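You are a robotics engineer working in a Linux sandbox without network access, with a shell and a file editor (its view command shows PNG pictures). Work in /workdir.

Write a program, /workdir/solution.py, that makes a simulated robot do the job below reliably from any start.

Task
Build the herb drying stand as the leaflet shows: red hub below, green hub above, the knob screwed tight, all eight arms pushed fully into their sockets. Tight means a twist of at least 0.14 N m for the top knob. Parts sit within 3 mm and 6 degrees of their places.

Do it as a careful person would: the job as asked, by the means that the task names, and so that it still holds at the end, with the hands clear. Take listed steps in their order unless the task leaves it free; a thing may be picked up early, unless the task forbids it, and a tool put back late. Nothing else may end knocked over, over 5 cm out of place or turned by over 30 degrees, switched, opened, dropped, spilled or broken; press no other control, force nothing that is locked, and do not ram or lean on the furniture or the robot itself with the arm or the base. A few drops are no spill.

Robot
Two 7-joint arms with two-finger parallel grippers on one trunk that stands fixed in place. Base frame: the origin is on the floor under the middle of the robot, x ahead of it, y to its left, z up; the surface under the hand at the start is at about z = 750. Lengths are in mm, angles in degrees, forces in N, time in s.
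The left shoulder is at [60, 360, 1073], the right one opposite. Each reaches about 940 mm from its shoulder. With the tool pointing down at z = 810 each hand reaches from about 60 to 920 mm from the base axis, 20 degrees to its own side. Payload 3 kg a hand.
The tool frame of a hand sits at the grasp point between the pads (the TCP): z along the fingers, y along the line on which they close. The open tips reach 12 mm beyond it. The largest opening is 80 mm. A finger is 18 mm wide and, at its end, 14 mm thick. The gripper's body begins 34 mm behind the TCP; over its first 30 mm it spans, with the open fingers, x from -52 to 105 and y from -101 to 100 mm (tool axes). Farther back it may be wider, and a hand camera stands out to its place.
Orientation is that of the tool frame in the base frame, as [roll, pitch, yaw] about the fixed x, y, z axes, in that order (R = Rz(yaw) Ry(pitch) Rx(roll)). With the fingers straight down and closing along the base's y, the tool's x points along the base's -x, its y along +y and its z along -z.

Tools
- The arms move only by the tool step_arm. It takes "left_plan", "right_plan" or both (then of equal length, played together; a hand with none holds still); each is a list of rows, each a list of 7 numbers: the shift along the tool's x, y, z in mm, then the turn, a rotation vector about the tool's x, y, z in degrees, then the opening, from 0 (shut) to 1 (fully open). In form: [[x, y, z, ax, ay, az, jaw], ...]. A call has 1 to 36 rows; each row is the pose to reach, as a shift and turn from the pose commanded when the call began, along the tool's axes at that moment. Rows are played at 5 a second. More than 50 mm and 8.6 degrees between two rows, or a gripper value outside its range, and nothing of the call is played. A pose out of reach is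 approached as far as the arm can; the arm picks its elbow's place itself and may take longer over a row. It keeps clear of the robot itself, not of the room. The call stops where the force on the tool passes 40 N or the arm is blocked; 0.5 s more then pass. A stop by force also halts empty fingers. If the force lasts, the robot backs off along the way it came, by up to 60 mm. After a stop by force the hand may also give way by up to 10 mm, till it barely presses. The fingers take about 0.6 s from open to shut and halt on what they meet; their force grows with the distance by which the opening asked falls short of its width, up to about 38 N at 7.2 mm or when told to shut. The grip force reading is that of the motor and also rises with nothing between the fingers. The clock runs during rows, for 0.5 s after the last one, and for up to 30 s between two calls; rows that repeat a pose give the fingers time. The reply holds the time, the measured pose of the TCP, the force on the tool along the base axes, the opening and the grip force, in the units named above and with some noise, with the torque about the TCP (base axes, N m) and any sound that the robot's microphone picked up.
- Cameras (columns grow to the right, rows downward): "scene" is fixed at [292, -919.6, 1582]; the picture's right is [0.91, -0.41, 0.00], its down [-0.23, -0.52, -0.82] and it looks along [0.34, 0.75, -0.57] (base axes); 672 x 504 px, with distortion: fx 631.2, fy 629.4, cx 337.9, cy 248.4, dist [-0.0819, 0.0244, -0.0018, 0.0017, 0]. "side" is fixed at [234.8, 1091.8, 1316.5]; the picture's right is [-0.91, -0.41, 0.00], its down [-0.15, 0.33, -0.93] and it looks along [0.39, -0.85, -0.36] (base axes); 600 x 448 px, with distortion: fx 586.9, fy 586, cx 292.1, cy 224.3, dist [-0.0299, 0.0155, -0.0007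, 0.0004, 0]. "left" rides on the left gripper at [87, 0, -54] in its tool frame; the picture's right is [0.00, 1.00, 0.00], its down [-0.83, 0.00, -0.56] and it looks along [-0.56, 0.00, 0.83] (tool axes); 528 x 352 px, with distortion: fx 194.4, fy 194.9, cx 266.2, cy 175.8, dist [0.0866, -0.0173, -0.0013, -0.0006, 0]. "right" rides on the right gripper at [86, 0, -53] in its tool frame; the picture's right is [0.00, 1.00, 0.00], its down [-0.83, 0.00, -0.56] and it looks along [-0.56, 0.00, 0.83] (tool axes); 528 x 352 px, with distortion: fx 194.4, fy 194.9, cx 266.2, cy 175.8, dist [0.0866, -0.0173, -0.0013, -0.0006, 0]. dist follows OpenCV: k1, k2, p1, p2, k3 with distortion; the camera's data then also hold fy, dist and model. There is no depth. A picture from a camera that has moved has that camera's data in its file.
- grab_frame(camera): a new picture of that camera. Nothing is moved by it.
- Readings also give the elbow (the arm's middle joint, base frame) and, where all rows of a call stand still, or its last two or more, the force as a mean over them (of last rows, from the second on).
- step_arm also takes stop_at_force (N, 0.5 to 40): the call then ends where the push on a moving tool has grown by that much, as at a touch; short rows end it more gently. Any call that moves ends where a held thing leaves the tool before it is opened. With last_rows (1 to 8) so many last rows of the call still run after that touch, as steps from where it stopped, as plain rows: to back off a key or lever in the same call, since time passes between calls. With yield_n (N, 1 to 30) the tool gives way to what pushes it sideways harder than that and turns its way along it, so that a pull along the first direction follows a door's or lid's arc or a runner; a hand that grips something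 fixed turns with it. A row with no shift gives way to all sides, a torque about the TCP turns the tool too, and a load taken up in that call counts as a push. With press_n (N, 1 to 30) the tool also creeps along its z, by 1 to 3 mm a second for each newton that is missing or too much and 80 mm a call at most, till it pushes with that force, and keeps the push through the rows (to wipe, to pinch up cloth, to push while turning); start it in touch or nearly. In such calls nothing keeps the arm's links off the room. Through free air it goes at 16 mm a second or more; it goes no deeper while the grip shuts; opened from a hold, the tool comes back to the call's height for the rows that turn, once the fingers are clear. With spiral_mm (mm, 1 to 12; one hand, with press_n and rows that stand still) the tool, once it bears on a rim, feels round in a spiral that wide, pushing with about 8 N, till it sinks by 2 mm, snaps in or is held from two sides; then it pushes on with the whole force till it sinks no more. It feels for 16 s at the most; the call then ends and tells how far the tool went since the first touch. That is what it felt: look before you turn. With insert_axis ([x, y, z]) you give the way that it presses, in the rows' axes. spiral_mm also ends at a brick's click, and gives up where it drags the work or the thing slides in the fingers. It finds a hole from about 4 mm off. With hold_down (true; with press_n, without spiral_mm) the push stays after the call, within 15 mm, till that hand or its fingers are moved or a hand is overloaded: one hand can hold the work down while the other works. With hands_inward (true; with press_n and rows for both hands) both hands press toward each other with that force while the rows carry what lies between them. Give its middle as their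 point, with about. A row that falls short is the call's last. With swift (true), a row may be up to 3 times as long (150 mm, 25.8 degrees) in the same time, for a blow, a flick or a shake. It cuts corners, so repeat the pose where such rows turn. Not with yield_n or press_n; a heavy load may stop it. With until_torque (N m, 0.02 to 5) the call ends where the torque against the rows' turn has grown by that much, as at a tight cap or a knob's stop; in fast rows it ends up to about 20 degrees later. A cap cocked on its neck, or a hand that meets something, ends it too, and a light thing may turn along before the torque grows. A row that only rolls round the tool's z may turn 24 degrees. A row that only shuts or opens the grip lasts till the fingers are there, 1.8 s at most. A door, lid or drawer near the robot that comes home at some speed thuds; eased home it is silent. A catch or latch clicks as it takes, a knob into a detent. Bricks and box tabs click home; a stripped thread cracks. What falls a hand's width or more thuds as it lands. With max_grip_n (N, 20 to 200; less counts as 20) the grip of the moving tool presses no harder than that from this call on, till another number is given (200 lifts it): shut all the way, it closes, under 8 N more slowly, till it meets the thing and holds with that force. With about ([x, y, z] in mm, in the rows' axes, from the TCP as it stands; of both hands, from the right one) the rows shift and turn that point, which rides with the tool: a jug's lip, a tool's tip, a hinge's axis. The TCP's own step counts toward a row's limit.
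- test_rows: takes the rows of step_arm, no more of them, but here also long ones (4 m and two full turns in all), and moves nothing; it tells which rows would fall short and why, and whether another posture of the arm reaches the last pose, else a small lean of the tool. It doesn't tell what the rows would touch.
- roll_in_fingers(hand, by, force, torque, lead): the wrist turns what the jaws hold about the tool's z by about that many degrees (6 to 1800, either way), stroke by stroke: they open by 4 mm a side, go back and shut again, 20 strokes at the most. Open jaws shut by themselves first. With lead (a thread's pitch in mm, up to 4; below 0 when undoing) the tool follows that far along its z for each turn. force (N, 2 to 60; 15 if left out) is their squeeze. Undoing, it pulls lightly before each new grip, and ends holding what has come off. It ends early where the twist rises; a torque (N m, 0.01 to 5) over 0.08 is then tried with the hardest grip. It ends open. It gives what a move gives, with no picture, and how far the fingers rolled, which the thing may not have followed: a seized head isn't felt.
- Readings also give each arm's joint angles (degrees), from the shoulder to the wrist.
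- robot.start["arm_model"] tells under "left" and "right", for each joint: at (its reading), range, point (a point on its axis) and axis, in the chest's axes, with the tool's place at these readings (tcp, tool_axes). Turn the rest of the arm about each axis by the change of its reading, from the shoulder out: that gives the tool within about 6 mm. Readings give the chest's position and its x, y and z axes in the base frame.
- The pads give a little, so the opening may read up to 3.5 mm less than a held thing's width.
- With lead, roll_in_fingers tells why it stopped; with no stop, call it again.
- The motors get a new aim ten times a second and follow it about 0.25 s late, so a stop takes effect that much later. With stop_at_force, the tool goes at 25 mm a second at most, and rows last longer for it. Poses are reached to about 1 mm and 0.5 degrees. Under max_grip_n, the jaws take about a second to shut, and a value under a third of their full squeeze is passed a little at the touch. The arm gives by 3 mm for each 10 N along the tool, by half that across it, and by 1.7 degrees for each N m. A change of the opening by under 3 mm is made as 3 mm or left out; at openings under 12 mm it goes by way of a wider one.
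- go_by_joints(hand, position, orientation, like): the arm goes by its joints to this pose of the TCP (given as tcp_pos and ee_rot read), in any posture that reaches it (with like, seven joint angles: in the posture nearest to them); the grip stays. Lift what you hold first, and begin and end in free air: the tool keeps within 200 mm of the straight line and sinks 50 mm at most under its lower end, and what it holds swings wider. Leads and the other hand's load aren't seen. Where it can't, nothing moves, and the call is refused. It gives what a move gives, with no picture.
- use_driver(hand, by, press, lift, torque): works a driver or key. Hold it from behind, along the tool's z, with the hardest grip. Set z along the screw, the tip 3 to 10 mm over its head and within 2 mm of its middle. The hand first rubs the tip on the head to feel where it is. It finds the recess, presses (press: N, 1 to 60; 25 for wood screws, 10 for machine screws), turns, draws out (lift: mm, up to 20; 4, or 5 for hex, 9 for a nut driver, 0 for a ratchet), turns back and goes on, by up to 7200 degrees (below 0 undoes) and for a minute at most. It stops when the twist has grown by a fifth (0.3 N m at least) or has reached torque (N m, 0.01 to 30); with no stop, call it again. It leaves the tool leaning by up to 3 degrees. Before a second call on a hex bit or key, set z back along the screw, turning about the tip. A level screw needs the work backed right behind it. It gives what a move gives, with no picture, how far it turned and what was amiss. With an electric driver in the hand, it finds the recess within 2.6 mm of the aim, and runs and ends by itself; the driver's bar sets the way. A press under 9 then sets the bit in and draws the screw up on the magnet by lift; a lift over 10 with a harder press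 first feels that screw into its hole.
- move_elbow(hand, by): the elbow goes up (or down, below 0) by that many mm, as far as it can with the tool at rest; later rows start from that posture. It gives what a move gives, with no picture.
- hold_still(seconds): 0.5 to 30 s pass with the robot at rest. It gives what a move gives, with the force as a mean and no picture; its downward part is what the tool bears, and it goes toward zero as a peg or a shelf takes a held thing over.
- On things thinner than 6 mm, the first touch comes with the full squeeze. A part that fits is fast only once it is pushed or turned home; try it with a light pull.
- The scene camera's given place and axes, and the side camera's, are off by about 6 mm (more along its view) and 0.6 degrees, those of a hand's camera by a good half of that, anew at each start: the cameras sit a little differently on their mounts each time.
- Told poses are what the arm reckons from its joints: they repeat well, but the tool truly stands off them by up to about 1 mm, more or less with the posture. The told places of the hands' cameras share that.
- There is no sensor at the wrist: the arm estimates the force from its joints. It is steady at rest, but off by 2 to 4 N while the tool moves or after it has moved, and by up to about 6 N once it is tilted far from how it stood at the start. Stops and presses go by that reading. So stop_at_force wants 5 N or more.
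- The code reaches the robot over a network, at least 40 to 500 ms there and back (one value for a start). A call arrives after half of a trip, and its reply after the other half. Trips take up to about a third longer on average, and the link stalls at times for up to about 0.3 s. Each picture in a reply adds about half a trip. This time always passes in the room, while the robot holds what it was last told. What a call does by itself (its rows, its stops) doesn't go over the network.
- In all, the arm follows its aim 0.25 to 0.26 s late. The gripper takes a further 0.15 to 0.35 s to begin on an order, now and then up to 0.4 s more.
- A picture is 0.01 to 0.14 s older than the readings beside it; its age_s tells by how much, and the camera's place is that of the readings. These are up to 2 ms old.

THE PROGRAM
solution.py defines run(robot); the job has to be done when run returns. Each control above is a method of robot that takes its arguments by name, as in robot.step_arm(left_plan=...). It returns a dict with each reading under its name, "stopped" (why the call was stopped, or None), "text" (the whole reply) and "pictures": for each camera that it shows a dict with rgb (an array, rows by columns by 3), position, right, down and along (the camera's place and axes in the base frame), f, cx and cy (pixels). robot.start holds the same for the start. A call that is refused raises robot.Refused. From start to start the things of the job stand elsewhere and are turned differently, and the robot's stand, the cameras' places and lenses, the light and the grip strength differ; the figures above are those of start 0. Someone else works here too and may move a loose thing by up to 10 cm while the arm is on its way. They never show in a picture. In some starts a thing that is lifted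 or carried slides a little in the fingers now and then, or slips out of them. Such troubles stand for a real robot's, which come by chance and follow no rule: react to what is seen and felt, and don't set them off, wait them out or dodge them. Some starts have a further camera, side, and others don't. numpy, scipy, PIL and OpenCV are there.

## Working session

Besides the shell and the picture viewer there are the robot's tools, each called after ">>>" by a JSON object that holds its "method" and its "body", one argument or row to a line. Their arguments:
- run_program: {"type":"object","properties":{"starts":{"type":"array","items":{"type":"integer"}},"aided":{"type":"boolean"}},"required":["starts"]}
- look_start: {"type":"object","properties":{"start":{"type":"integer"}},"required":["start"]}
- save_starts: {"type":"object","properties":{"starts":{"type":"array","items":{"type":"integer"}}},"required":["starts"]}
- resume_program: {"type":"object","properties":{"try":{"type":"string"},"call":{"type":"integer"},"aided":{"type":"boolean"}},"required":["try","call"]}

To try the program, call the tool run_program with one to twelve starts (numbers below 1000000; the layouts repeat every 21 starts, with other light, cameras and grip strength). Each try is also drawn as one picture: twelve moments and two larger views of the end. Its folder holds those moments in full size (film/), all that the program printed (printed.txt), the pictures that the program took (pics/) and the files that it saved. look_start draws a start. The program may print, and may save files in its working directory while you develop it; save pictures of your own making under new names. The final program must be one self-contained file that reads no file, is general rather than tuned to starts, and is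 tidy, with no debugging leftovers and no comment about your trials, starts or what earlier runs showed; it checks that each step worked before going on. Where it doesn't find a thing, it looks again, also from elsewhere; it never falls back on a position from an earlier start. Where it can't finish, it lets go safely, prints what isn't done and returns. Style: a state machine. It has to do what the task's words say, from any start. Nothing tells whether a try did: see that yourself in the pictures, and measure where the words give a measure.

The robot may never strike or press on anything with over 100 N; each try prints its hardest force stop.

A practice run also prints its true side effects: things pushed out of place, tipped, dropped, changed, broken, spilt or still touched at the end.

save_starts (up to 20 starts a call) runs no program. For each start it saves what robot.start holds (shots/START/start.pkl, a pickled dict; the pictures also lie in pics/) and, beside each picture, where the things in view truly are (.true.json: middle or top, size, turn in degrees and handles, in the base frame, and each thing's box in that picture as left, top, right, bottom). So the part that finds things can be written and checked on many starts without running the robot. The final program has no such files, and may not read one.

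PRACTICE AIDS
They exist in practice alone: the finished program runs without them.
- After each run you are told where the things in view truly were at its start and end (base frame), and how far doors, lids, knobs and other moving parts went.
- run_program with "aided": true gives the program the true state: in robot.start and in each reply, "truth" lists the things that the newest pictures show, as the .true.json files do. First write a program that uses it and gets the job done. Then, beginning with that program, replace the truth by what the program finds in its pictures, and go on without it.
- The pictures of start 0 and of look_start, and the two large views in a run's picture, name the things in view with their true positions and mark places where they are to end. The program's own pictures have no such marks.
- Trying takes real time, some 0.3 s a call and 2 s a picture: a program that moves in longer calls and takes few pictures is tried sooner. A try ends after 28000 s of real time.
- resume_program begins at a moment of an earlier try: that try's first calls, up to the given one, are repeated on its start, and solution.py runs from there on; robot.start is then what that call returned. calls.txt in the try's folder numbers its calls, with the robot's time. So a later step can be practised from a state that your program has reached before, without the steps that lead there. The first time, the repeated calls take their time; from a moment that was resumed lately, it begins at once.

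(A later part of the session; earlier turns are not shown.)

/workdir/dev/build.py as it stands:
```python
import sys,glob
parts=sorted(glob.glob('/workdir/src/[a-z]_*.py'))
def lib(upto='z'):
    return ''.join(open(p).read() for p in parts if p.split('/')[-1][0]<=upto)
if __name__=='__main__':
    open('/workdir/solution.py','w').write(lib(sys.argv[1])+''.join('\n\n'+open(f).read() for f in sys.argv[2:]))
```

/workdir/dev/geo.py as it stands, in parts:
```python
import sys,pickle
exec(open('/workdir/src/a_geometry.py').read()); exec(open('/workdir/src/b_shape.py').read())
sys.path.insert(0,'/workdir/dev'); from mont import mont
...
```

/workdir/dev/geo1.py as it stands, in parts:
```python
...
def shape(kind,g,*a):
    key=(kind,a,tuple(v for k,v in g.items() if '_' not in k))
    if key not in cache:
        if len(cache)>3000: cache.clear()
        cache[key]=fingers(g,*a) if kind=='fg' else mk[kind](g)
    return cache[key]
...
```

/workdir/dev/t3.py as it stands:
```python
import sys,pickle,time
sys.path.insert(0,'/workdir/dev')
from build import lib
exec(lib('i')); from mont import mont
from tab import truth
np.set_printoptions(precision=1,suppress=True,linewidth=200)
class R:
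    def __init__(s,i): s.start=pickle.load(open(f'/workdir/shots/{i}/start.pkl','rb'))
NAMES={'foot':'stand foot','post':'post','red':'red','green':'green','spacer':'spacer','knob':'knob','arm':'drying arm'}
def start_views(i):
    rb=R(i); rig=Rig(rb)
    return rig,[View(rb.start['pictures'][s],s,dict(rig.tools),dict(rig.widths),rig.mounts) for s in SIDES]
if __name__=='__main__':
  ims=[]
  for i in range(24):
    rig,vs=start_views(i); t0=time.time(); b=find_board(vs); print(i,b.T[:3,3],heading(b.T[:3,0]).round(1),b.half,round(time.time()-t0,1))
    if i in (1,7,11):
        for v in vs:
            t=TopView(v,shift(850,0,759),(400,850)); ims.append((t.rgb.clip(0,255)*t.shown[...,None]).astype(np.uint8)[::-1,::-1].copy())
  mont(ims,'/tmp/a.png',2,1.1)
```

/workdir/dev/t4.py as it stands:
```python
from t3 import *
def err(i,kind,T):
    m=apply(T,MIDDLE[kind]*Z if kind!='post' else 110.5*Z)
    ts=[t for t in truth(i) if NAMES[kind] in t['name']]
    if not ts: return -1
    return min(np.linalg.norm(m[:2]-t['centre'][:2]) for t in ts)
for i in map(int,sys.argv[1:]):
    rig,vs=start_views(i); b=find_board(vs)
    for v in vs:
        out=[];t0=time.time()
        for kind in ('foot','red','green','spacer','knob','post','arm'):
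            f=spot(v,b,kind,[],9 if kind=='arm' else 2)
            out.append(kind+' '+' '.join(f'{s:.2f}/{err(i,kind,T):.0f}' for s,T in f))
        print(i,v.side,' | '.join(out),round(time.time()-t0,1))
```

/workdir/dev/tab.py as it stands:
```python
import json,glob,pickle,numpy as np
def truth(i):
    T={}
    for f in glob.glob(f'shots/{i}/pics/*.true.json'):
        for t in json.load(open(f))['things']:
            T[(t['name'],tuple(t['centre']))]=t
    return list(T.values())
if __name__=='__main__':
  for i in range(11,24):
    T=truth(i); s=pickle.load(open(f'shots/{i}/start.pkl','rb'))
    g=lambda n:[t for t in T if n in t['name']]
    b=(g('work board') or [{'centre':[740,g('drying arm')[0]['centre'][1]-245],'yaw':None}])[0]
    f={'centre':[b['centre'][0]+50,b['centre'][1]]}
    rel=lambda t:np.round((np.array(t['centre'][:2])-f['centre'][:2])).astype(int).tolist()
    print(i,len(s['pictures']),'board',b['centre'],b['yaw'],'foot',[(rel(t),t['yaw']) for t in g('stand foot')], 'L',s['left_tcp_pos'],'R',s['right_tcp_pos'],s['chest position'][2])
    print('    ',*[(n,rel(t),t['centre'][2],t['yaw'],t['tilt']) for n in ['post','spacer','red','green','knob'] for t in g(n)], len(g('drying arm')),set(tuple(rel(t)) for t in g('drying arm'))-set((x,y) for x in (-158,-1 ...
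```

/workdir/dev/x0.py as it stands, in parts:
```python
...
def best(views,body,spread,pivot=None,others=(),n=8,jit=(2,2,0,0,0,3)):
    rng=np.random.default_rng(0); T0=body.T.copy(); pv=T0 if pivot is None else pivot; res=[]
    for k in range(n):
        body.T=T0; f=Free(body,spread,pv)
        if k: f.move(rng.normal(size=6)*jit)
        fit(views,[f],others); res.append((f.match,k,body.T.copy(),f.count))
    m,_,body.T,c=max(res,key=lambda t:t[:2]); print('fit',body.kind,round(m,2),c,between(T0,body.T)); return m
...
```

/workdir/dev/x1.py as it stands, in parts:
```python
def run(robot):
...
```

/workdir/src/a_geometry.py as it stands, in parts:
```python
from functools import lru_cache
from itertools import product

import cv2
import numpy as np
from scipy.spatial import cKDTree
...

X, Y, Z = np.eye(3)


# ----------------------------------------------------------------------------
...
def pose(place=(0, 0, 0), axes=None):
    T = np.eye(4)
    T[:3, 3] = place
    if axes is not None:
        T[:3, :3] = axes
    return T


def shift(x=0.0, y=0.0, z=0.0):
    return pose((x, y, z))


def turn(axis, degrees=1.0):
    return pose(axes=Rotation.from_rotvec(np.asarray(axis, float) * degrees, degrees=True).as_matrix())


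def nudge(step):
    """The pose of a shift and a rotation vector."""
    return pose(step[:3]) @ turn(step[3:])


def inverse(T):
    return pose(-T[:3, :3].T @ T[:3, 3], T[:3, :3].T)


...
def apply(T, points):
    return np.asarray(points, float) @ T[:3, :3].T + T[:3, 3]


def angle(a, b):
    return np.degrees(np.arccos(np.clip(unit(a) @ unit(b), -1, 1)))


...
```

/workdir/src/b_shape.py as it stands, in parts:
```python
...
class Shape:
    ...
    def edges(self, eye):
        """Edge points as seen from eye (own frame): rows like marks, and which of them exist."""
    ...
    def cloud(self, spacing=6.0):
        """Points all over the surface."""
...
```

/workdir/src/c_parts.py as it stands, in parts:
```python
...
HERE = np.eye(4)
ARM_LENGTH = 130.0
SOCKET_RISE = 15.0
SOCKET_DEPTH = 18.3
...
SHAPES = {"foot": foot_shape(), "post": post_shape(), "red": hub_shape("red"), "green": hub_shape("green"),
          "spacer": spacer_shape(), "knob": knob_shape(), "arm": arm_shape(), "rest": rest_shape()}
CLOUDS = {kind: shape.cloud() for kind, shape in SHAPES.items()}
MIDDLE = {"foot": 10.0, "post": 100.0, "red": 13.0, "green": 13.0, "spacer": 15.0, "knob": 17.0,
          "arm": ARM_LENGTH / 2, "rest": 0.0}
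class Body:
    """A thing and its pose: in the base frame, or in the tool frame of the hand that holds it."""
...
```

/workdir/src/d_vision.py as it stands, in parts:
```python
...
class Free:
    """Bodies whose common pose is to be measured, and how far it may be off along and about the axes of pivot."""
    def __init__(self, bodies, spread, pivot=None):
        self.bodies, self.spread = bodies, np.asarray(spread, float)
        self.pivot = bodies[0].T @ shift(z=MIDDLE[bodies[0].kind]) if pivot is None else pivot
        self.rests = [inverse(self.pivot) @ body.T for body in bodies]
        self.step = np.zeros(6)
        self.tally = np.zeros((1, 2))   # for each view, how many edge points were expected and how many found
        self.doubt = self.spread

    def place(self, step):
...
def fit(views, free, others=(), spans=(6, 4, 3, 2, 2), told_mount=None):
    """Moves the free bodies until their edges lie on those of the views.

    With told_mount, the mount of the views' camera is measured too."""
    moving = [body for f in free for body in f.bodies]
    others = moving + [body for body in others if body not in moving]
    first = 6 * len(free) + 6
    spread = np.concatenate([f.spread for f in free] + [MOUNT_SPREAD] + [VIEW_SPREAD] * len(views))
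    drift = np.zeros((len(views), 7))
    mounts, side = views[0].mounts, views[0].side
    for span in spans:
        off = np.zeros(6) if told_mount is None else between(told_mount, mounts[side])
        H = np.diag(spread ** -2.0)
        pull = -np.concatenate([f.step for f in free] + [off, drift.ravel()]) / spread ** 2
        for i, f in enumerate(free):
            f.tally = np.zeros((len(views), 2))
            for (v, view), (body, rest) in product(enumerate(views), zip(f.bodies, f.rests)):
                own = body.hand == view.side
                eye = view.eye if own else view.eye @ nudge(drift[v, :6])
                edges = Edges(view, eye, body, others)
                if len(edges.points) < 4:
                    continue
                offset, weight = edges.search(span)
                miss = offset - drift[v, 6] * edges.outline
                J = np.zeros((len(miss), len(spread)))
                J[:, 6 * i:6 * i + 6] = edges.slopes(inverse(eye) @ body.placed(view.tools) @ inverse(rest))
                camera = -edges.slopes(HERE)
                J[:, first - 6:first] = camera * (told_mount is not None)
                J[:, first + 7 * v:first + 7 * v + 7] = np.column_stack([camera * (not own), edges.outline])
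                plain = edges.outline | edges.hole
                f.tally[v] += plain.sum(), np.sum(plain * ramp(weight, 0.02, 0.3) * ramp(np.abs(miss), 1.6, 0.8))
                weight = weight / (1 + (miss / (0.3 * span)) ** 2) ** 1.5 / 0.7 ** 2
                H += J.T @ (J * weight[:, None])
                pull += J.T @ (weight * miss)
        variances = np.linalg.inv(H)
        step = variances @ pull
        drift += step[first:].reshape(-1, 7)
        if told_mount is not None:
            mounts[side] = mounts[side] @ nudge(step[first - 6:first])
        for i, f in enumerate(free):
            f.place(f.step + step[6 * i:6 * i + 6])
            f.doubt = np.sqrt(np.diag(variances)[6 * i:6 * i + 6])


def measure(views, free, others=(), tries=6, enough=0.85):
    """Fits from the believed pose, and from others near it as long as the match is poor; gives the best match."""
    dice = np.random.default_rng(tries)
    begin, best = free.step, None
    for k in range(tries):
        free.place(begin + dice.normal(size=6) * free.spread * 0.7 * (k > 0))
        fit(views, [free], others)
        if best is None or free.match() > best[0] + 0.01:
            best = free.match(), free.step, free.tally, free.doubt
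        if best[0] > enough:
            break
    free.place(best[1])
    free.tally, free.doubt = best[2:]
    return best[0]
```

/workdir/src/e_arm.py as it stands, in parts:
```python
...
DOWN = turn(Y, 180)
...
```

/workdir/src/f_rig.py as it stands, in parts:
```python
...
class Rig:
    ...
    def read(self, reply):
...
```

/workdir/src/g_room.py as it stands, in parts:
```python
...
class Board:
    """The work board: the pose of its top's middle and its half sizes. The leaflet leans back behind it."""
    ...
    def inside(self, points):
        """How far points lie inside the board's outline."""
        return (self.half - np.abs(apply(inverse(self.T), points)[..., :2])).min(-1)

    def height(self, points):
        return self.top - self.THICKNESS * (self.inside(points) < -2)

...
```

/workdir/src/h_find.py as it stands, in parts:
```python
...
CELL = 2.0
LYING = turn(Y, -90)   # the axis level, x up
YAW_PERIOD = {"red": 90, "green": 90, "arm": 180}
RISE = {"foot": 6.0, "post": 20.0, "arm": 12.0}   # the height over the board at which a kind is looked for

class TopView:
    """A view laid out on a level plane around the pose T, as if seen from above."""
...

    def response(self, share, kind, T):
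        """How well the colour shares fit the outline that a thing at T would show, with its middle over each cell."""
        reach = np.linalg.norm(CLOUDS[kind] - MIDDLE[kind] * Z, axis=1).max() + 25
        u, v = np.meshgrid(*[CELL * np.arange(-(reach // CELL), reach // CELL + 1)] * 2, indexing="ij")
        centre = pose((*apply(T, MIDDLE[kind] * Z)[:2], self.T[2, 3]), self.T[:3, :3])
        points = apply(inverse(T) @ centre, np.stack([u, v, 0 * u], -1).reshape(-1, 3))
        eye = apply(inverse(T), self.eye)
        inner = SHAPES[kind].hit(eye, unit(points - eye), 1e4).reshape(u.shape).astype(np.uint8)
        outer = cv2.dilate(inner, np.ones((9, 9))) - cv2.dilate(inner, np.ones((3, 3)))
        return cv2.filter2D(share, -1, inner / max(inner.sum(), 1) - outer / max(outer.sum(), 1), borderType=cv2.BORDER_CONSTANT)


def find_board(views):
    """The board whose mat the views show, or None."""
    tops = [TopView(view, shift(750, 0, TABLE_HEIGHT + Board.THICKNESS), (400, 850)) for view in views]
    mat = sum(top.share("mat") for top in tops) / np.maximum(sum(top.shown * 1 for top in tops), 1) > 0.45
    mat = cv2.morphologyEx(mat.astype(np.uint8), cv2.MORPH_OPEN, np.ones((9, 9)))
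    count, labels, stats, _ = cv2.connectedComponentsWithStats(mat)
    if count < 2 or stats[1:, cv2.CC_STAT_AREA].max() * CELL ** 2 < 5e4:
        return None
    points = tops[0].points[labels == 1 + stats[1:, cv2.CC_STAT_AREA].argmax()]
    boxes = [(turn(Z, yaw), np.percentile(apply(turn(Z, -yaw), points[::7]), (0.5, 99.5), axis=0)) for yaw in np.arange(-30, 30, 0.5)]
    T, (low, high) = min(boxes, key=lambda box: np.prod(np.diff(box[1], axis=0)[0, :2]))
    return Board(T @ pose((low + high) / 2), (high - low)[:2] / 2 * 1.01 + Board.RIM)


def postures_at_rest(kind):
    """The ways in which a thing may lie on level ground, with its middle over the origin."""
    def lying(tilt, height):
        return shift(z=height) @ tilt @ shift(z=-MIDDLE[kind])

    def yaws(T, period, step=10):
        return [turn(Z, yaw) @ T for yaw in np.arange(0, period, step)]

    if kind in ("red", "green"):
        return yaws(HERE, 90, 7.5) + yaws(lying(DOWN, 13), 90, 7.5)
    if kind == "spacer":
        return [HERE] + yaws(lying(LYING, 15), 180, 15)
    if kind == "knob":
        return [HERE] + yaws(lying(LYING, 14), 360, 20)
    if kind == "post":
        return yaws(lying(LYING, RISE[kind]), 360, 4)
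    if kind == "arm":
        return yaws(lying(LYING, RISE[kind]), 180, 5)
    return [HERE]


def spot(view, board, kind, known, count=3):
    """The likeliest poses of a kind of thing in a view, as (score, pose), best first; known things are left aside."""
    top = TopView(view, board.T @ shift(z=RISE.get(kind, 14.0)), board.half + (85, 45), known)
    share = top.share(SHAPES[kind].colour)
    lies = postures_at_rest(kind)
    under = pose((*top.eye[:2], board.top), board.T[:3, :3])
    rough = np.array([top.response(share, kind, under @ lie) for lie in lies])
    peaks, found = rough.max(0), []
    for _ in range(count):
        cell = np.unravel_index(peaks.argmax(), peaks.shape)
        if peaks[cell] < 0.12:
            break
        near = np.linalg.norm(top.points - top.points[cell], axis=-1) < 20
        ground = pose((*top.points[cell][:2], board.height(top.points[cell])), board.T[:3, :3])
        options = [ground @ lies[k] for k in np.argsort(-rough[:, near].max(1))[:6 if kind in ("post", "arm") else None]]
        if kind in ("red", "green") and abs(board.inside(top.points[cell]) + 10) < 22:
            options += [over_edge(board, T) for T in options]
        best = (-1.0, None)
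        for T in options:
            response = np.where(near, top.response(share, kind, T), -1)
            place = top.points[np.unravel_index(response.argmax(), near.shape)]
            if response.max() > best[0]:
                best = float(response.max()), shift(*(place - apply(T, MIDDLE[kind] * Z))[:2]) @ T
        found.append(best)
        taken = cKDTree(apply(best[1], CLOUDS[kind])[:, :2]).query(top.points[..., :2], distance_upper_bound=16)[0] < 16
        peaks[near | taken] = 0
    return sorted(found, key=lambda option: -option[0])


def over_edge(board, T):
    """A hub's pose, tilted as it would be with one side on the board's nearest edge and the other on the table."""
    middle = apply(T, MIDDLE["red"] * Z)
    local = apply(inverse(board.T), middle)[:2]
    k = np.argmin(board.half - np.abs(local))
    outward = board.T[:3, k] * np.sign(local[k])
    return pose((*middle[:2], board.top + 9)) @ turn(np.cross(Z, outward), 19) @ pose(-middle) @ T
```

```bash
cd /workdir; sed -i "s#f'shots/{i}/pics#f'/workdir/shots/{i}/pics#" dev/tab.py
python3 - <<'E'
p='src/h_find.py'; s=open(p).read()
a=s.index('    def response('); b=s.index('def find_board')
s=s[:a]+'''    def response(self, share, kind, T):
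        """How well the colour shares fit the outline that a thing at T would show, with its middle over each cell."""
        back = inverse(self.T)
        eye, points = apply(back, self.eye), apply(back @ T, FINE_CLOUDS[kind])
        flat = eye + (points - eye) * eye[2] / (eye[2] - points[:, 2:])
        cells = np.round((flat - apply(back @ T, MIDDLE[kind] * Z))[:, :2] / CELL).astype(int)
        reach = np.abs(cells).max(0) + 5
        inner = np.zeros(2 * reach + 1, np.uint8)
        inner[tuple((cells + reach).T)] = 1
        outer = cv2.dilate(inner, np.ones((7, 7))) - inner
        inner = cv2.erode(inner, np.ones((2, 2)))
        return cv2.filter2D(share, -1, inner / inner.sum() - outer / outer.sum(), borderType=cv2.BORDER_CONSTANT)


'''+s[b:]
s=s.replace('''YAW_PERIOD = {"red": 90, "green": 90, "arm": 180}
''','''FINE_CLOUDS = {kind: shape.cloud(1.5) for kind, shape in SHAPES.items()}
''')
s=s.replace('''    top = TopView(view, board.T @ shift(z=RISE.get(kind, 14.0)), board.half + (85, 45), known)
    share = top.share(SHAPES[kind].colour)
''','''    top = TopView(view, board.T @ shift(x=20, z=RISE.get(kind, 14.0)), board.half + (55, 35), known)
    share = top.share(SHAPES[kind].colour)
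    if SHAPES[kind].colour == "wood":
        ground = top.eye + (top.points - top.eye) * (top.eye[2] - board.top) / (top.eye[2] - top.T[2, 3])
        share *= board.inside(ground) > Board.RIM + 2
''')
open(p,'w').write(s)
E
cd dev; (python3 t4.py 0 1 2 3 4 5 > /tmp/o1 & python3 t4.py 6 7 8 11 15 19 > /tmp/o2; wait); cat /tmp/o1 /tmp/o2
```

```text
0 left foot 0.29/6 0.19/252 | red 0.53/12 0.47/24 | green 0.67/18 0.45/26 | spacer 0.68/5 0.46/441 | knob 0.72/13 0.36/418 | post 0.47/180 0.46/132 | arm 0.77/15 0.73/8 0.65/12 0.61/12 0.61/10 0.53/48 0.52/10 0.41/85 0.33/83 9.9
0 right foot 0.53/4 0.15/236 | red 0.81/1 0.31/17 | green 0.70/2 0.34/24 | spacer 0.65/4 0.27/312 | knob 0.64/5 0.40/95 | post 0.72/3 0.46/539 | arm 0.77/6 0.71/6 0.71/4 0.66/4 0.58/21 0.57/90 0.52/97 0.38/59 0.34/66 8.7
1 left foot 0.47/19 0.13/279 | red 0.42/34 0.40/9 | green 0.18/48 0.18/22 | spacer 0.72/7 0.38/355 | knob 0.70/11 0.43/268 | post 0.47/29 0.45/146 | arm 0.84/81 0.80/80 0.78/5 0.71/3 0.70/5 0.70/5 0.39/124 0.29/177 0.28/81 8.1
1 right foot 0.39/6 0.19/279 | red 0.81/8 0.33/32 | green 0.63/16 | spacer 0.60/9 0.42/243 | knob 0.59/11 0.45/260 | post 0.47/237 0.46/148 | arm 0.79/2 0.78/8 0.76/6 0.74/3 0.71/6 0.69/4 0.62/7 0.59/76 0.57/77 11.3
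2 left foot 0.37/6 0.11/279 | red 0.87/8 0.39/24 | green 0.78/10 0.36/30 | spacer 0.69/9 0.38/349 | knob 0.82/8 0.31/166 | post 0.71/16 0.49/141 | arm 0.75/4 0.69/4 0.64/6 0.63/6 0.61/6 0.59/93 0.53/93 0.45/14 0.27/31 10.3
2 right foot 0.73/4 0.26/300 | red 0.86/5 0.39/26 | green 0.86/5 0.42/27 | spacer 0.81/6 0.34/252 | knob 0.80/4 0.61/109 | post 0.37/460 0.36/85 | arm 0.84/5 0.82/5 0.81/81 0.78/5 0.77/5 0.28/70 0.27/109 0.26/236 0.23/54 9.7
3 left foot 0.57/5 0.15/220 | red 0.89/4 0.40/19 | green 0.56/7 0.49/19 | spacer 0.69/1 0.39/281 | knob 0.76/6 0.29/153 | post 0.56/12 0.44/135 | arm 0.83/4 0.83/5 0.79/95 0.74/5 0.70/94 0.70/6 0.52/2 0.32/2 0.29/82 9.9
3 right foot 0.43/7 0.17/275 | red 0.86/10 0.34/31 | green 0.51/13 0.43/32 | spacer 0.61/17 0.33/295 | knob 0.62/7 0.40/280 | post 0.66/15 0.51/190 | arm 0.73/87 0.72/4 0.72/90 0.71/6 0.68/6 0.67/6 0.64/4 0.63/7 0.60/7 10.2
4 left foot 0.47/8 0.15/304 | red 0.76/9 0.44/14 | green 0.74/12 0.48/12 | spacer 0.73/7 0.28/189 | knob 0.81/7 0.38/391 | post 0.50/15 0.41/90 | arm 0.83/8 0.82/98 0.79/7 0.78/10 0.75/89 0.72/7 0.55/26 0.36/13 0.35/87 10.4
4 right foot 0.75/6 0.14/254 | red 0.88/6 0.43/14 | green 0.84/4 0.44/20 | spacer 0.74/5 0.34/368 | knob 0.77/3 0.42/376 | post 0.53/10 0.41/101 | arm 0.83/5 0.81/7 0.80/8 0.80/95 0.79/5 0.78/5 0.74/90 0.72/13 0.55/44 11.1
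5 left foot 0.59/-1 0.12/-1 | red 0.88/3 0.37/19 | green 0.64/12 0.34/17 | spacer 0.61/3 0.28/290 | knob 0.71/9 0.32/354 | post 0.83/6 0.47/93 | arm 0.79/5 0.70/6 0.67/6 0.65/6 0.57/6 0.56/14 0.55/100 0.53/60 0.52/96 11.7
5 right foot 0.71/-1 0.15/-1 | red 0.87/6 0.37/25 | green 0.70/7 0.39/24 | spacer 0.58/3 0.38/405 | knob 0.70/4 0.41/146 | post 0.52/19 0.40/109 | arm 0.83/4 0.81/2 0.81/4 0.80/2 0.79/4 0.79/92 0.77/4 0.75/3 0.73/87 10.5
6 left foot 0.62/3 0.12/277 | red 0.79/5 0.31/26 | green  | spacer 0.80/4 0.35/385 | knob 0.59/141 0.45/502 | post 0.63/17 0.47/137 | arm 0.83/0 0.80/89 0.76/91 0.73/2 0.69/0 0.62/0 0.49/90 0.40/131 0.27/85 8.8
6 right foot 0.37/10 0.18/233 | red 0.84/4 0.44/22 | green 0.88/6 0.46/27 | spacer 0.76/6 0.29/264 | knob 0.87/4 0.61/131 | post 0.43/16 0.41/527 | arm 0.88/2 0.84/3 0.79/77 0.76/2 0.75/2 0.60/90 0.55/20 0.37/62 0.26/244 9.7
7 left foot 0.41/14 0.17/219 | red 0.86/6 0.32/30 | green 0.49/20 0.41/41 | spacer 0.67/4 0.36/373 | knob 0.50/279 0.45/290 | post 0.53/19 0.45/138 | arm 0.79/3 0.78/85 0.75/86 0.74/2 0.73/3 0.70/9 0.68/3 0.56/21 0.30/82 8.6
7 right foot 0.40/1 0.20/223 | red 0.84/3 0.29/24 | green 0.90/8 0.36/25 | spacer 0.70/3 0.40/253 | knob 0.53/276 0.53/149 | post 0.47/24 0.41/468 | arm 0.81/4 0.81/2 0.80/81 0.77/2 0.76/2 0.63/95 0.61/28 0.40/70 0.36/110 11.2
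8 left foot 0.39/-1 0.15/-1 | red 0.87/9 0.37/14 | green 0.72/20 0.38/22 | spacer 0.73/7 0.48/401 | knob 0.77/13 0.31/89 | post 0.56/11 0.50/135 | arm 0.84/94 0.82/95 0.73/15 0.69/6 0.67/10 0.66/4 0.63/2 0.60/3 0.52/34 11.2
8 right foot 0.59/-1 0.20/-1 | red 0.88/6 0.39/25 | green 0.78/7 0.38/22 | spacer 0.71/7 0.30/388 | knob 0.80/6 0.51/129 | post 0.67/12 0.45/106 | arm 0.79/5 0.78/6 0.75/8 0.74/6 0.73/3 0.70/7 0.68/89 0.62/38 0.61/100 10.5
11 left foot 0.41/-1 0.14/-1 | red 0.78/3 0.34/22 | green 0.30/22 0.26/35 | spacer 0.70/2 0.46/394 | knob 0.73/6 0.35/476 | post 0.73/10 0.45/92 | arm 0.79/4 0.72/3 0.69/4 0.64/4 0.62/95 0.52/99 0.37/94 0.35/10 0.32/84 10.3
11 right foot 0.54/-1 0.16/-1 | red 0.83/5 0.39/25 | green 0.79/9 0.39/30 | spacer 0.57/5 0.45/392 | knob 0.69/5 0.37/175 | post 0.67/19 0.44/108 | arm 0.79/4 0.79/4 0.78/5 0.78/5 0.77/4 0.73/4 0.71/3 0.64/85 0.61/98 11.5
15 left foot 0.34/-1 0.11/-1 | red 0.62/5 0.40/27 | green 0.54/11 0.46/27 | spacer 0.64/4 0.21/341 | knob 0.74/7 0.53/114 | post 0.42/98 0.41/143 | arm 0.82/3 0.74/3 0.68/5 0.63/5 0.60/4 0.57/89 0.48/78 0.48/54 0.30/84 10.3
15 right foot 0.20/-1 0.18/-1 | red 0.84/5 0.37/30 | green 0.59/10 0.38/32 | spacer 0.66/2 0.39/290 | knob 0.61/3 0.40/417 | post 0.46/26 0.42/145 | arm 0.79/4 0.73/2 0.73/90 0.70/3 0.69/5 0.68/3 0.66/81 0.61/6 0.53/23 10.7
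19 left foot 0.72/6 0.10/275 | red 0.85/2 0.41/18 | green 0.54/20 0.53/6 | spacer 0.72/2 0.44/403 | knob 0.73/5 0.46/161 | post 0.63/7 0.40/136 | arm 0.84/3 0.84/2 0.84/4 0.79/2 0.66/101 0.57/101 0.37/89 0.33/48 0.28/86 10.2
19 right foot 0.66/10 0.12/272 | red 0.84/11 0.38/26 | green 0.79/10 0.40/28 | spacer 0.62/10 0.30/264 | knob 0.69/8 0.50/150 | post 0.70/15 0.39/120 | arm 0.81/9 0.80/7 0.79/9 0.78/8 0.75/8 0.71/18 0.57/50 0.55/110 0.51/92 9.7
```

```bash
cd /workdir/dev; cat > /tmp/p.py <<'E'
import sys; sys.path.insert(0,'/workdir/dev')
from t3 import *
import cProfile,pstats
rig,vs=start_views(0); b=find_board(vs)
def f():
    for kind in ('foot','red','green','spacer','knob','post','arm'): spot(vs[1],b,kind,[],3)
cProfile.run('f()','/tmp/prof'); pstats.Stats('/tmp/prof').sort_stats('tottime').print_stats(8)
print({k:len(v) for k,v in FINE_CLOUDS.items()})
E
python3 /tmp/p.py | tail -22; env | grep -i thread
```

```text
Sun Dec 27 19:43:14 2026    /tmp/prof

         30925 function calls in 6.857 seconds

   Ordered by: internal time
   List reduced from 140 to 8 due to restriction <8>

   ncalls  tottime  percall  cumtime  percall filename:lineno(function)
      510    3.491    0.007    3.491    0.007 {filter2D}
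     2403    1.352    0.001    1.352    0.001 {method 'reduce' of 'numpy.ufunc' objects}
       14    0.651    0.047    1.812    0.129 <string>:167(hit)
        7    0.498    0.071    6.846    0.978 <string>:941(spot)
      510    0.226    0.000    4.014    0.008 <string>:892(response)
     1700    0.121    0.000    0.123    0.000 <string>:52(apply)
        7    0.056    0.008    0.065    0.009 <string>:382(project)
      112    0.054    0.000    0.054    0.000 {built-in method numpy.array}


{'foot': 6873, 'post': 7740, 'red': 4157, 'green': 4157, 'spacer': 1323, 'knob': 1893, 'arm': 2358, 'rest': 788}
```

```bash
cd /workdir; grep -n -i "roll\|knob" runs/011_start13/printed.txt | cut -c1-330 | head -40; cat runs/011_start13/calls.txt | sed -n 168,182p | cut -c1-200
```

```text
2:fit knob 0.8 66 [-0.27 -1.08  0.19  0.02 -0.01  0.  ]
5:fit knob 0.84 56 [ 1.09 -0.8  -0.34 -1.74 -1.58 -0.  ]
19:ROLL 231.9
20:roll t 295.8 stop None p [750.6  -2.4 999.1] F [-0.7  0.5 -0.6] M [-0.04 -0.04 -0.06] w 79.8 0.1 q [ 32.  51. -10.  52.   9.  78.  86.]
21:     ['fingers rolled: 231.0', 'strokes: 4']
23:{'stopped': None, 'time_s': 295.8, 'fingers rolled': 231.0, 'strokes': 4, 'pictures': {}}
24:roll t 365.3 stop None p [ 751.7   -3.3 1000.2] F [-0.6  0.   0.5] M [ 0.03 -0.18 -0.11] w 80.1 0.0 q [ 33.  52. -11.  51.  10.  78.  87.]
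25:     ['fingers rolled: 390.0', 'strokes: 5']
27:{'stopped': None, 'time_s': 365.3, 'fingers rolled': 390.0, 'strokes': 5, 'pictures': {}}
28:roll t 426.0 stop None p [752.5  -3.9 998.9] F [-0.7 -0.2 -0.6] M [ 0.22 -0.09 -0.21] w 42.3 0.0 q [31. 50. -8. 54.  7. 76. 88.]
29:     ['fingers rolled: 674.0', 'strokes: 7']
31:{'stopped': None, 'time_s': 426.0, 'fingers rolled': 674.0, 'strokes': 7, 'pictures': {}}
32:roll t 487.4 stop None p [751.1  -3.7 998.5] F [ 0.3  0.5 -0.4] M [ 0.29 -0.02  0.12] w 42.3 0.1 q [31. 49. -7. 56.  7. 74. 89.]
33:     ['fingers rolled: 673.0', 'strokes: 7']
35:{'stopped': None, 'time_s': 487.4, 'fingers rolled': 673.0, 'strokes': 7, 'pictures': {}}
36:roll t 521.2 stop the twist at the wrist rose to the torque asked for p [751.5  -3.7 998.7] F [0.  1.8 0.8] M [-0.11 -0.08 -0.04] w 42.0 0.2 q [27. 48.  0. 56.  1. 74. 43.]
37:     ['fingers rolled: 141.0', 'strokes: 4', 'stopped: the twist at the wrist rose to the torque asked for']
39:{'stopped': 'the twist at the wrist rose to the torque asked for', 'time_s': 521.2, 'fingers rolled': 141.0, 'strokes': 4, 'pictures': {}}
168 228.1 s step_arm
169 229.3 s step_arm
170 230.6 s step_arm
171 231.9 s step_arm
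172 232.1 s grab_frame
173 295.8 s roll_in_fingers
174 296.0 s grab_frame
175 365.3 s roll_in_fingers
176 365.5 s grab_frame
177 426.0 s roll_in_fingers
178 426.2 s grab_frame
179 487.4 s roll_in_fingers
180 487.6 s grab_frame
181 521.2 s roll_in_fingers
182 521.4 s grab_frame
```

```bash
cd /workdir; python3 - <<'E'
p='src/d_vision.py'; s=open(p).read()
s=s.replace('''                own = body.hand == view.side
                eye = view.eye if own else view.eye @ nudge(drift[v, :6])
''','''                eye = view.eye @ nudge(drift[v, :6])
''')
s=s.replace("np.column_stack([camera * (not own), edges.outline])","np.column_stack([camera, edges.outline])")
s=s.replace('''            f.place(f.step + step[6 * i:6 * i + 6])
            f.doubt = np.sqrt(np.diag(variances)[6 * i:6 * i + 6])
''','''            f.place(f.step + step[6 * i:6 * i + 6])
    return variances
''')
s=s.replace('''        self.doubt = self.spread
''','')
s=s.replace("free.step, free.tally, free.doubt\n","free.step, free.tally\n").replace("    free.tally, free.doubt = best[2:]\n","    free.tally = best[2]\n")
s=s.replace('''    """Moves the free bodies until their edges lie on those of the views.
''','''    """Moves the free bodies until their edges lie on those of the views; gives the covariance of their steps.
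''')
open(p,'w').write(s)

p='src/h_find.py'; s=open(p).read()
a=s.index('def postures_at_rest'); b=s.index('def over_edge')
s=s[:a]+'''def ways_to_lie(kind):
    """For each way in which a thing may rest on level ground: its poses at all headings, the middle over the origin."""
    def lying(tilt, height, period, step):
        T = shift(z=height) @ tilt @ shift(z=-MIDDLE[kind])
        return [turn(Z, yaw) @ T for yaw in np.arange(0, period, step)]

    if kind in HUBS:
        return [lying(HERE, 13, 90, 7.5), lying(DOWN, 13, 90, 7.5)]
    if kind == "spacer":
        return [[HERE], lying(LYING, 15, 180, 15)]
    if kind == "knob":
        return [[HERE], lying(LYING, 14, 360, 20)]
    if kind == "post":
        return [lying(LYING, height, 360, 4) for height in (ON_RESTS[kind], 15)]
    if kind == "arm":
        return [lying(LYING, height, 180, 5) for height in (ON_RESTS[kind], 6)]
    return [[HERE]]


def spot(view, board, kind, known, count):
    """Places in a view that look like a kind of thing: for each a score and the poses that it may have there."""
    top = TopView(view, board.T @ shift(x=20, z=RISE.get(kind, 14.0)), board.half + (55, 35), known)
    share = top.share(SHAPES[kind].colour)
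    if SHAPES[kind].colour == "wood":
        ground = top.eye + (top.points - top.eye) * (top.eye[2] - board.top) / (top.eye[2] - top.T[2, 3])
        share *= board.inside(ground) > Board.RIM + 2
    ways = ways_to_lie(kind)
    under = pose((*top.eye[:2], board.top), board.T[:3, :3])
    long = kind in ON_RESTS
    rough = np.array([top.response(share, kind, under @ T) for T in ways[0]])
    peaks, found = rough.max(0), []
    for _ in range(count):
        cell = np.unravel_index(peaks.argmax(), peaks.shape)
        if peaks[cell] < 0.12:
            break
        place = top.points[cell]
        near = np.linalg.norm(top.points - place, axis=-1) < 20
        ground = pose((*place[:2], board.height(place)), board.T[:3, :3])
        likely = np.argsort(-rough[:, near].max(1))[:6]
        groups = [[ground @ T for T in (np.array(way)[likely] if long else way)] for way in ways]
        if kind in HUBS and abs(board.inside(place) + 8) < 25:
            groups += [[over_edge(board, T, tilt) for T in groups[0]] for tilt in (10, 20)]
        options = [max((top.best_place(share, kind, T, near) for T in group), key=first) for group in groups]
        score, T = max(options, key=first)
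        found.append((score, [option for rating, option in options if rating > score - 0.15]))
        covered = cKDTree(apply(T, CLOUDS[kind])[:, :2]).query(top.points[..., :2], distance_upper_bound=18)[0] < 18
        peaks[near | covered] = 0
    return found


'''+'''def over_edge(board, T, tilt):
    """A hub's pose, tilted as it would be with one side on the board's nearest edge and the other on the table."""
    middle = apply(T, MIDDLE["red"] * Z)
    local = apply(inverse(board.T), middle)[:2]
    k = np.argmin(board.half - np.abs(local))
    outward = board.T[:3, k] * np.sign(local[k])
    return pose((*middle[:2], board.top + 3.5 + 0.28 * tilt)) @ turn(np.cross(Z, outward), tilt) @ pose(-middle) @ T


def recognise(view, board, kind, known, count=2):
    """The things of a kind that a view shows apart from the known ones, as (rating, body), the best first."""
    found = []
    for score, poses in spot(view, board, kind, known, count):
        if score < 0.25:
            continue
        rolls = (0, 30, 60) if kind == "post" else (0,)
        bodies = [Body(kind, T @ turn(Z, roll)) for T in poses for roll in rolls]
        matches = [measure([view], resting(body, 4), known, 3) - 0.03 * (k // len(rolls) > 0) for k, body in enumerate(bodies)]
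        if max(matches) > 0.5:
            found.append((score + max(matches), bodies[int(np.argmax(matches))]))
    return sorted(found, key=first, reverse=True)


def resting(body, doubt):
    """A body that rests on the board, free to be measured: it may be off by doubt mm along the ground."""
    level = min(angle(body.T[:3, 2], way) for way in (Z, -Z, body.T[:3, 2] * (1, 1, 0) + 1e-9 * X)) < 3
    rise, tilt = (1.5, 0.7) if level else (3.0, 4.0)
    free = Free([body], [doubt, doubt, rise, tilt, tilt, 2 if body.kind in ON_RESTS else 5], pose(body.middle))
    return free
'''
s=s.replace('''

def find_board''','''
    def best_place(self, share, kind, T, near):
        """The best response within the cells near, and T shifted to that place."""
        response = np.where(near, self.response(share, kind, T), -1)
        place = self.points[np.unravel_index(response.argmax(), near.shape)]
        return float(response.max()), shift(*(place - apply(T, MIDDLE[kind] * Z))[:2]) @ T


def find_board''').replace('''BORDER_CONSTANT)

''','''BORDER_CONSTANT)
''',0)
s=s.replace('RISE = {','ON_RESTS = {"post": 23.0, "arm": 14.0}   # how high the rests hold the long things\' axes\nRISE = {')
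open(p,'w').write(s)
p='src/a_geometry.py'; s=open(p).read()
s=s.replace('from itertools import product\n','from itertools import product\nfrom operator import itemgetter\nfrom typing import NamedTuple\n').replace('X, Y, Z = np.eye(3)\n','X, Y, Z = np.eye(3)\nfirst = itemgetter(0)\n')
open(p,'w').write(s)
p='src/c_parts.py'; s=open(p).read()
s=s.replace('ARM_LENGTH = 130.0\n','HUBS = ("red", "green")\nARM_LENGTH = 130.0\n')
open(p,'w').write(s)
p='src/d_vision.py'; s=open(p).read()
s=s.replace('first','lead')
open(p,'w').write(s)
p='src/f_rig.py'; s=open(p).read()
s=s.replace('first','begin')
open(p,'w').write(s)
E
grep -n "first\|lead" src/*.py | grep -v "^src/h_"; sed -n 30,50p src/h_find.py
```

```text
src/a_geometry.py:12:first = itemgetter(0)
src/a_geometry.py:50:    """Shift and rotation vector that lead from pose A to pose B, in A's axes."""
src/c_parts.py:77:    """The hand in its tool frame; the first two boxes are the finger tips."""
src/d_vision.py:181:    lead = 6 * len(free) + 6
src/d_vision.py:201:                J[:, lead - 6:lead] = camera * (told_mount is not None)
src/d_vision.py:202:                J[:, lead + 7 * v:lead + 7 * v + 7] = np.column_stack([camera, edges.outline])
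src/d_vision.py:210:        drift += step[lead:].reshape(-1, 7)
src/d_vision.py:212:            mounts[side] = mounts[side] @ nudge(step[lead - 6:lead])

    def share(self, colour):
        return (likeness(self.rgb, colour) * self.shown).astype(np.float32)

    def response(self, share, kind, T):
        """How well the colour shares fit the outline that a thing at T would show, with its middle over each cell."""
        back = inverse(self.T)
        eye, points = apply(back, self.eye), apply(back @ T, FINE_CLOUDS[kind])
        flat = eye + (points - eye) * eye[2] / (eye[2] - points[:, 2:])
        cells = np.round((flat - apply(back @ T, MIDDLE[kind] * Z))[:, :2] / CELL).astype(int)
        reach = np.abs(cells).max(0) + 5
        inner = np.zeros(2 * reach + 1, np.uint8)
        inner[tuple((cells + reach).T)] = 1
        outer = cv2.dilate(inner, np.ones((7, 7))) - inner
        inner = cv2.erode(inner, np.ones((2, 2)))
        return cv2.filter2D(share, -1, inner / inner.sum() - outer / outer.sum(), borderType=cv2.BORDER_CONSTANT)

    def best_place(self, share, kind, T, near):
        """The best response within the cells near, and T shifted to that place."""
        response = np.where(near, self.response(share, kind, T), -1)
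        place = self.points[np.unravel_index(response.argmax(), near.shape)]
```

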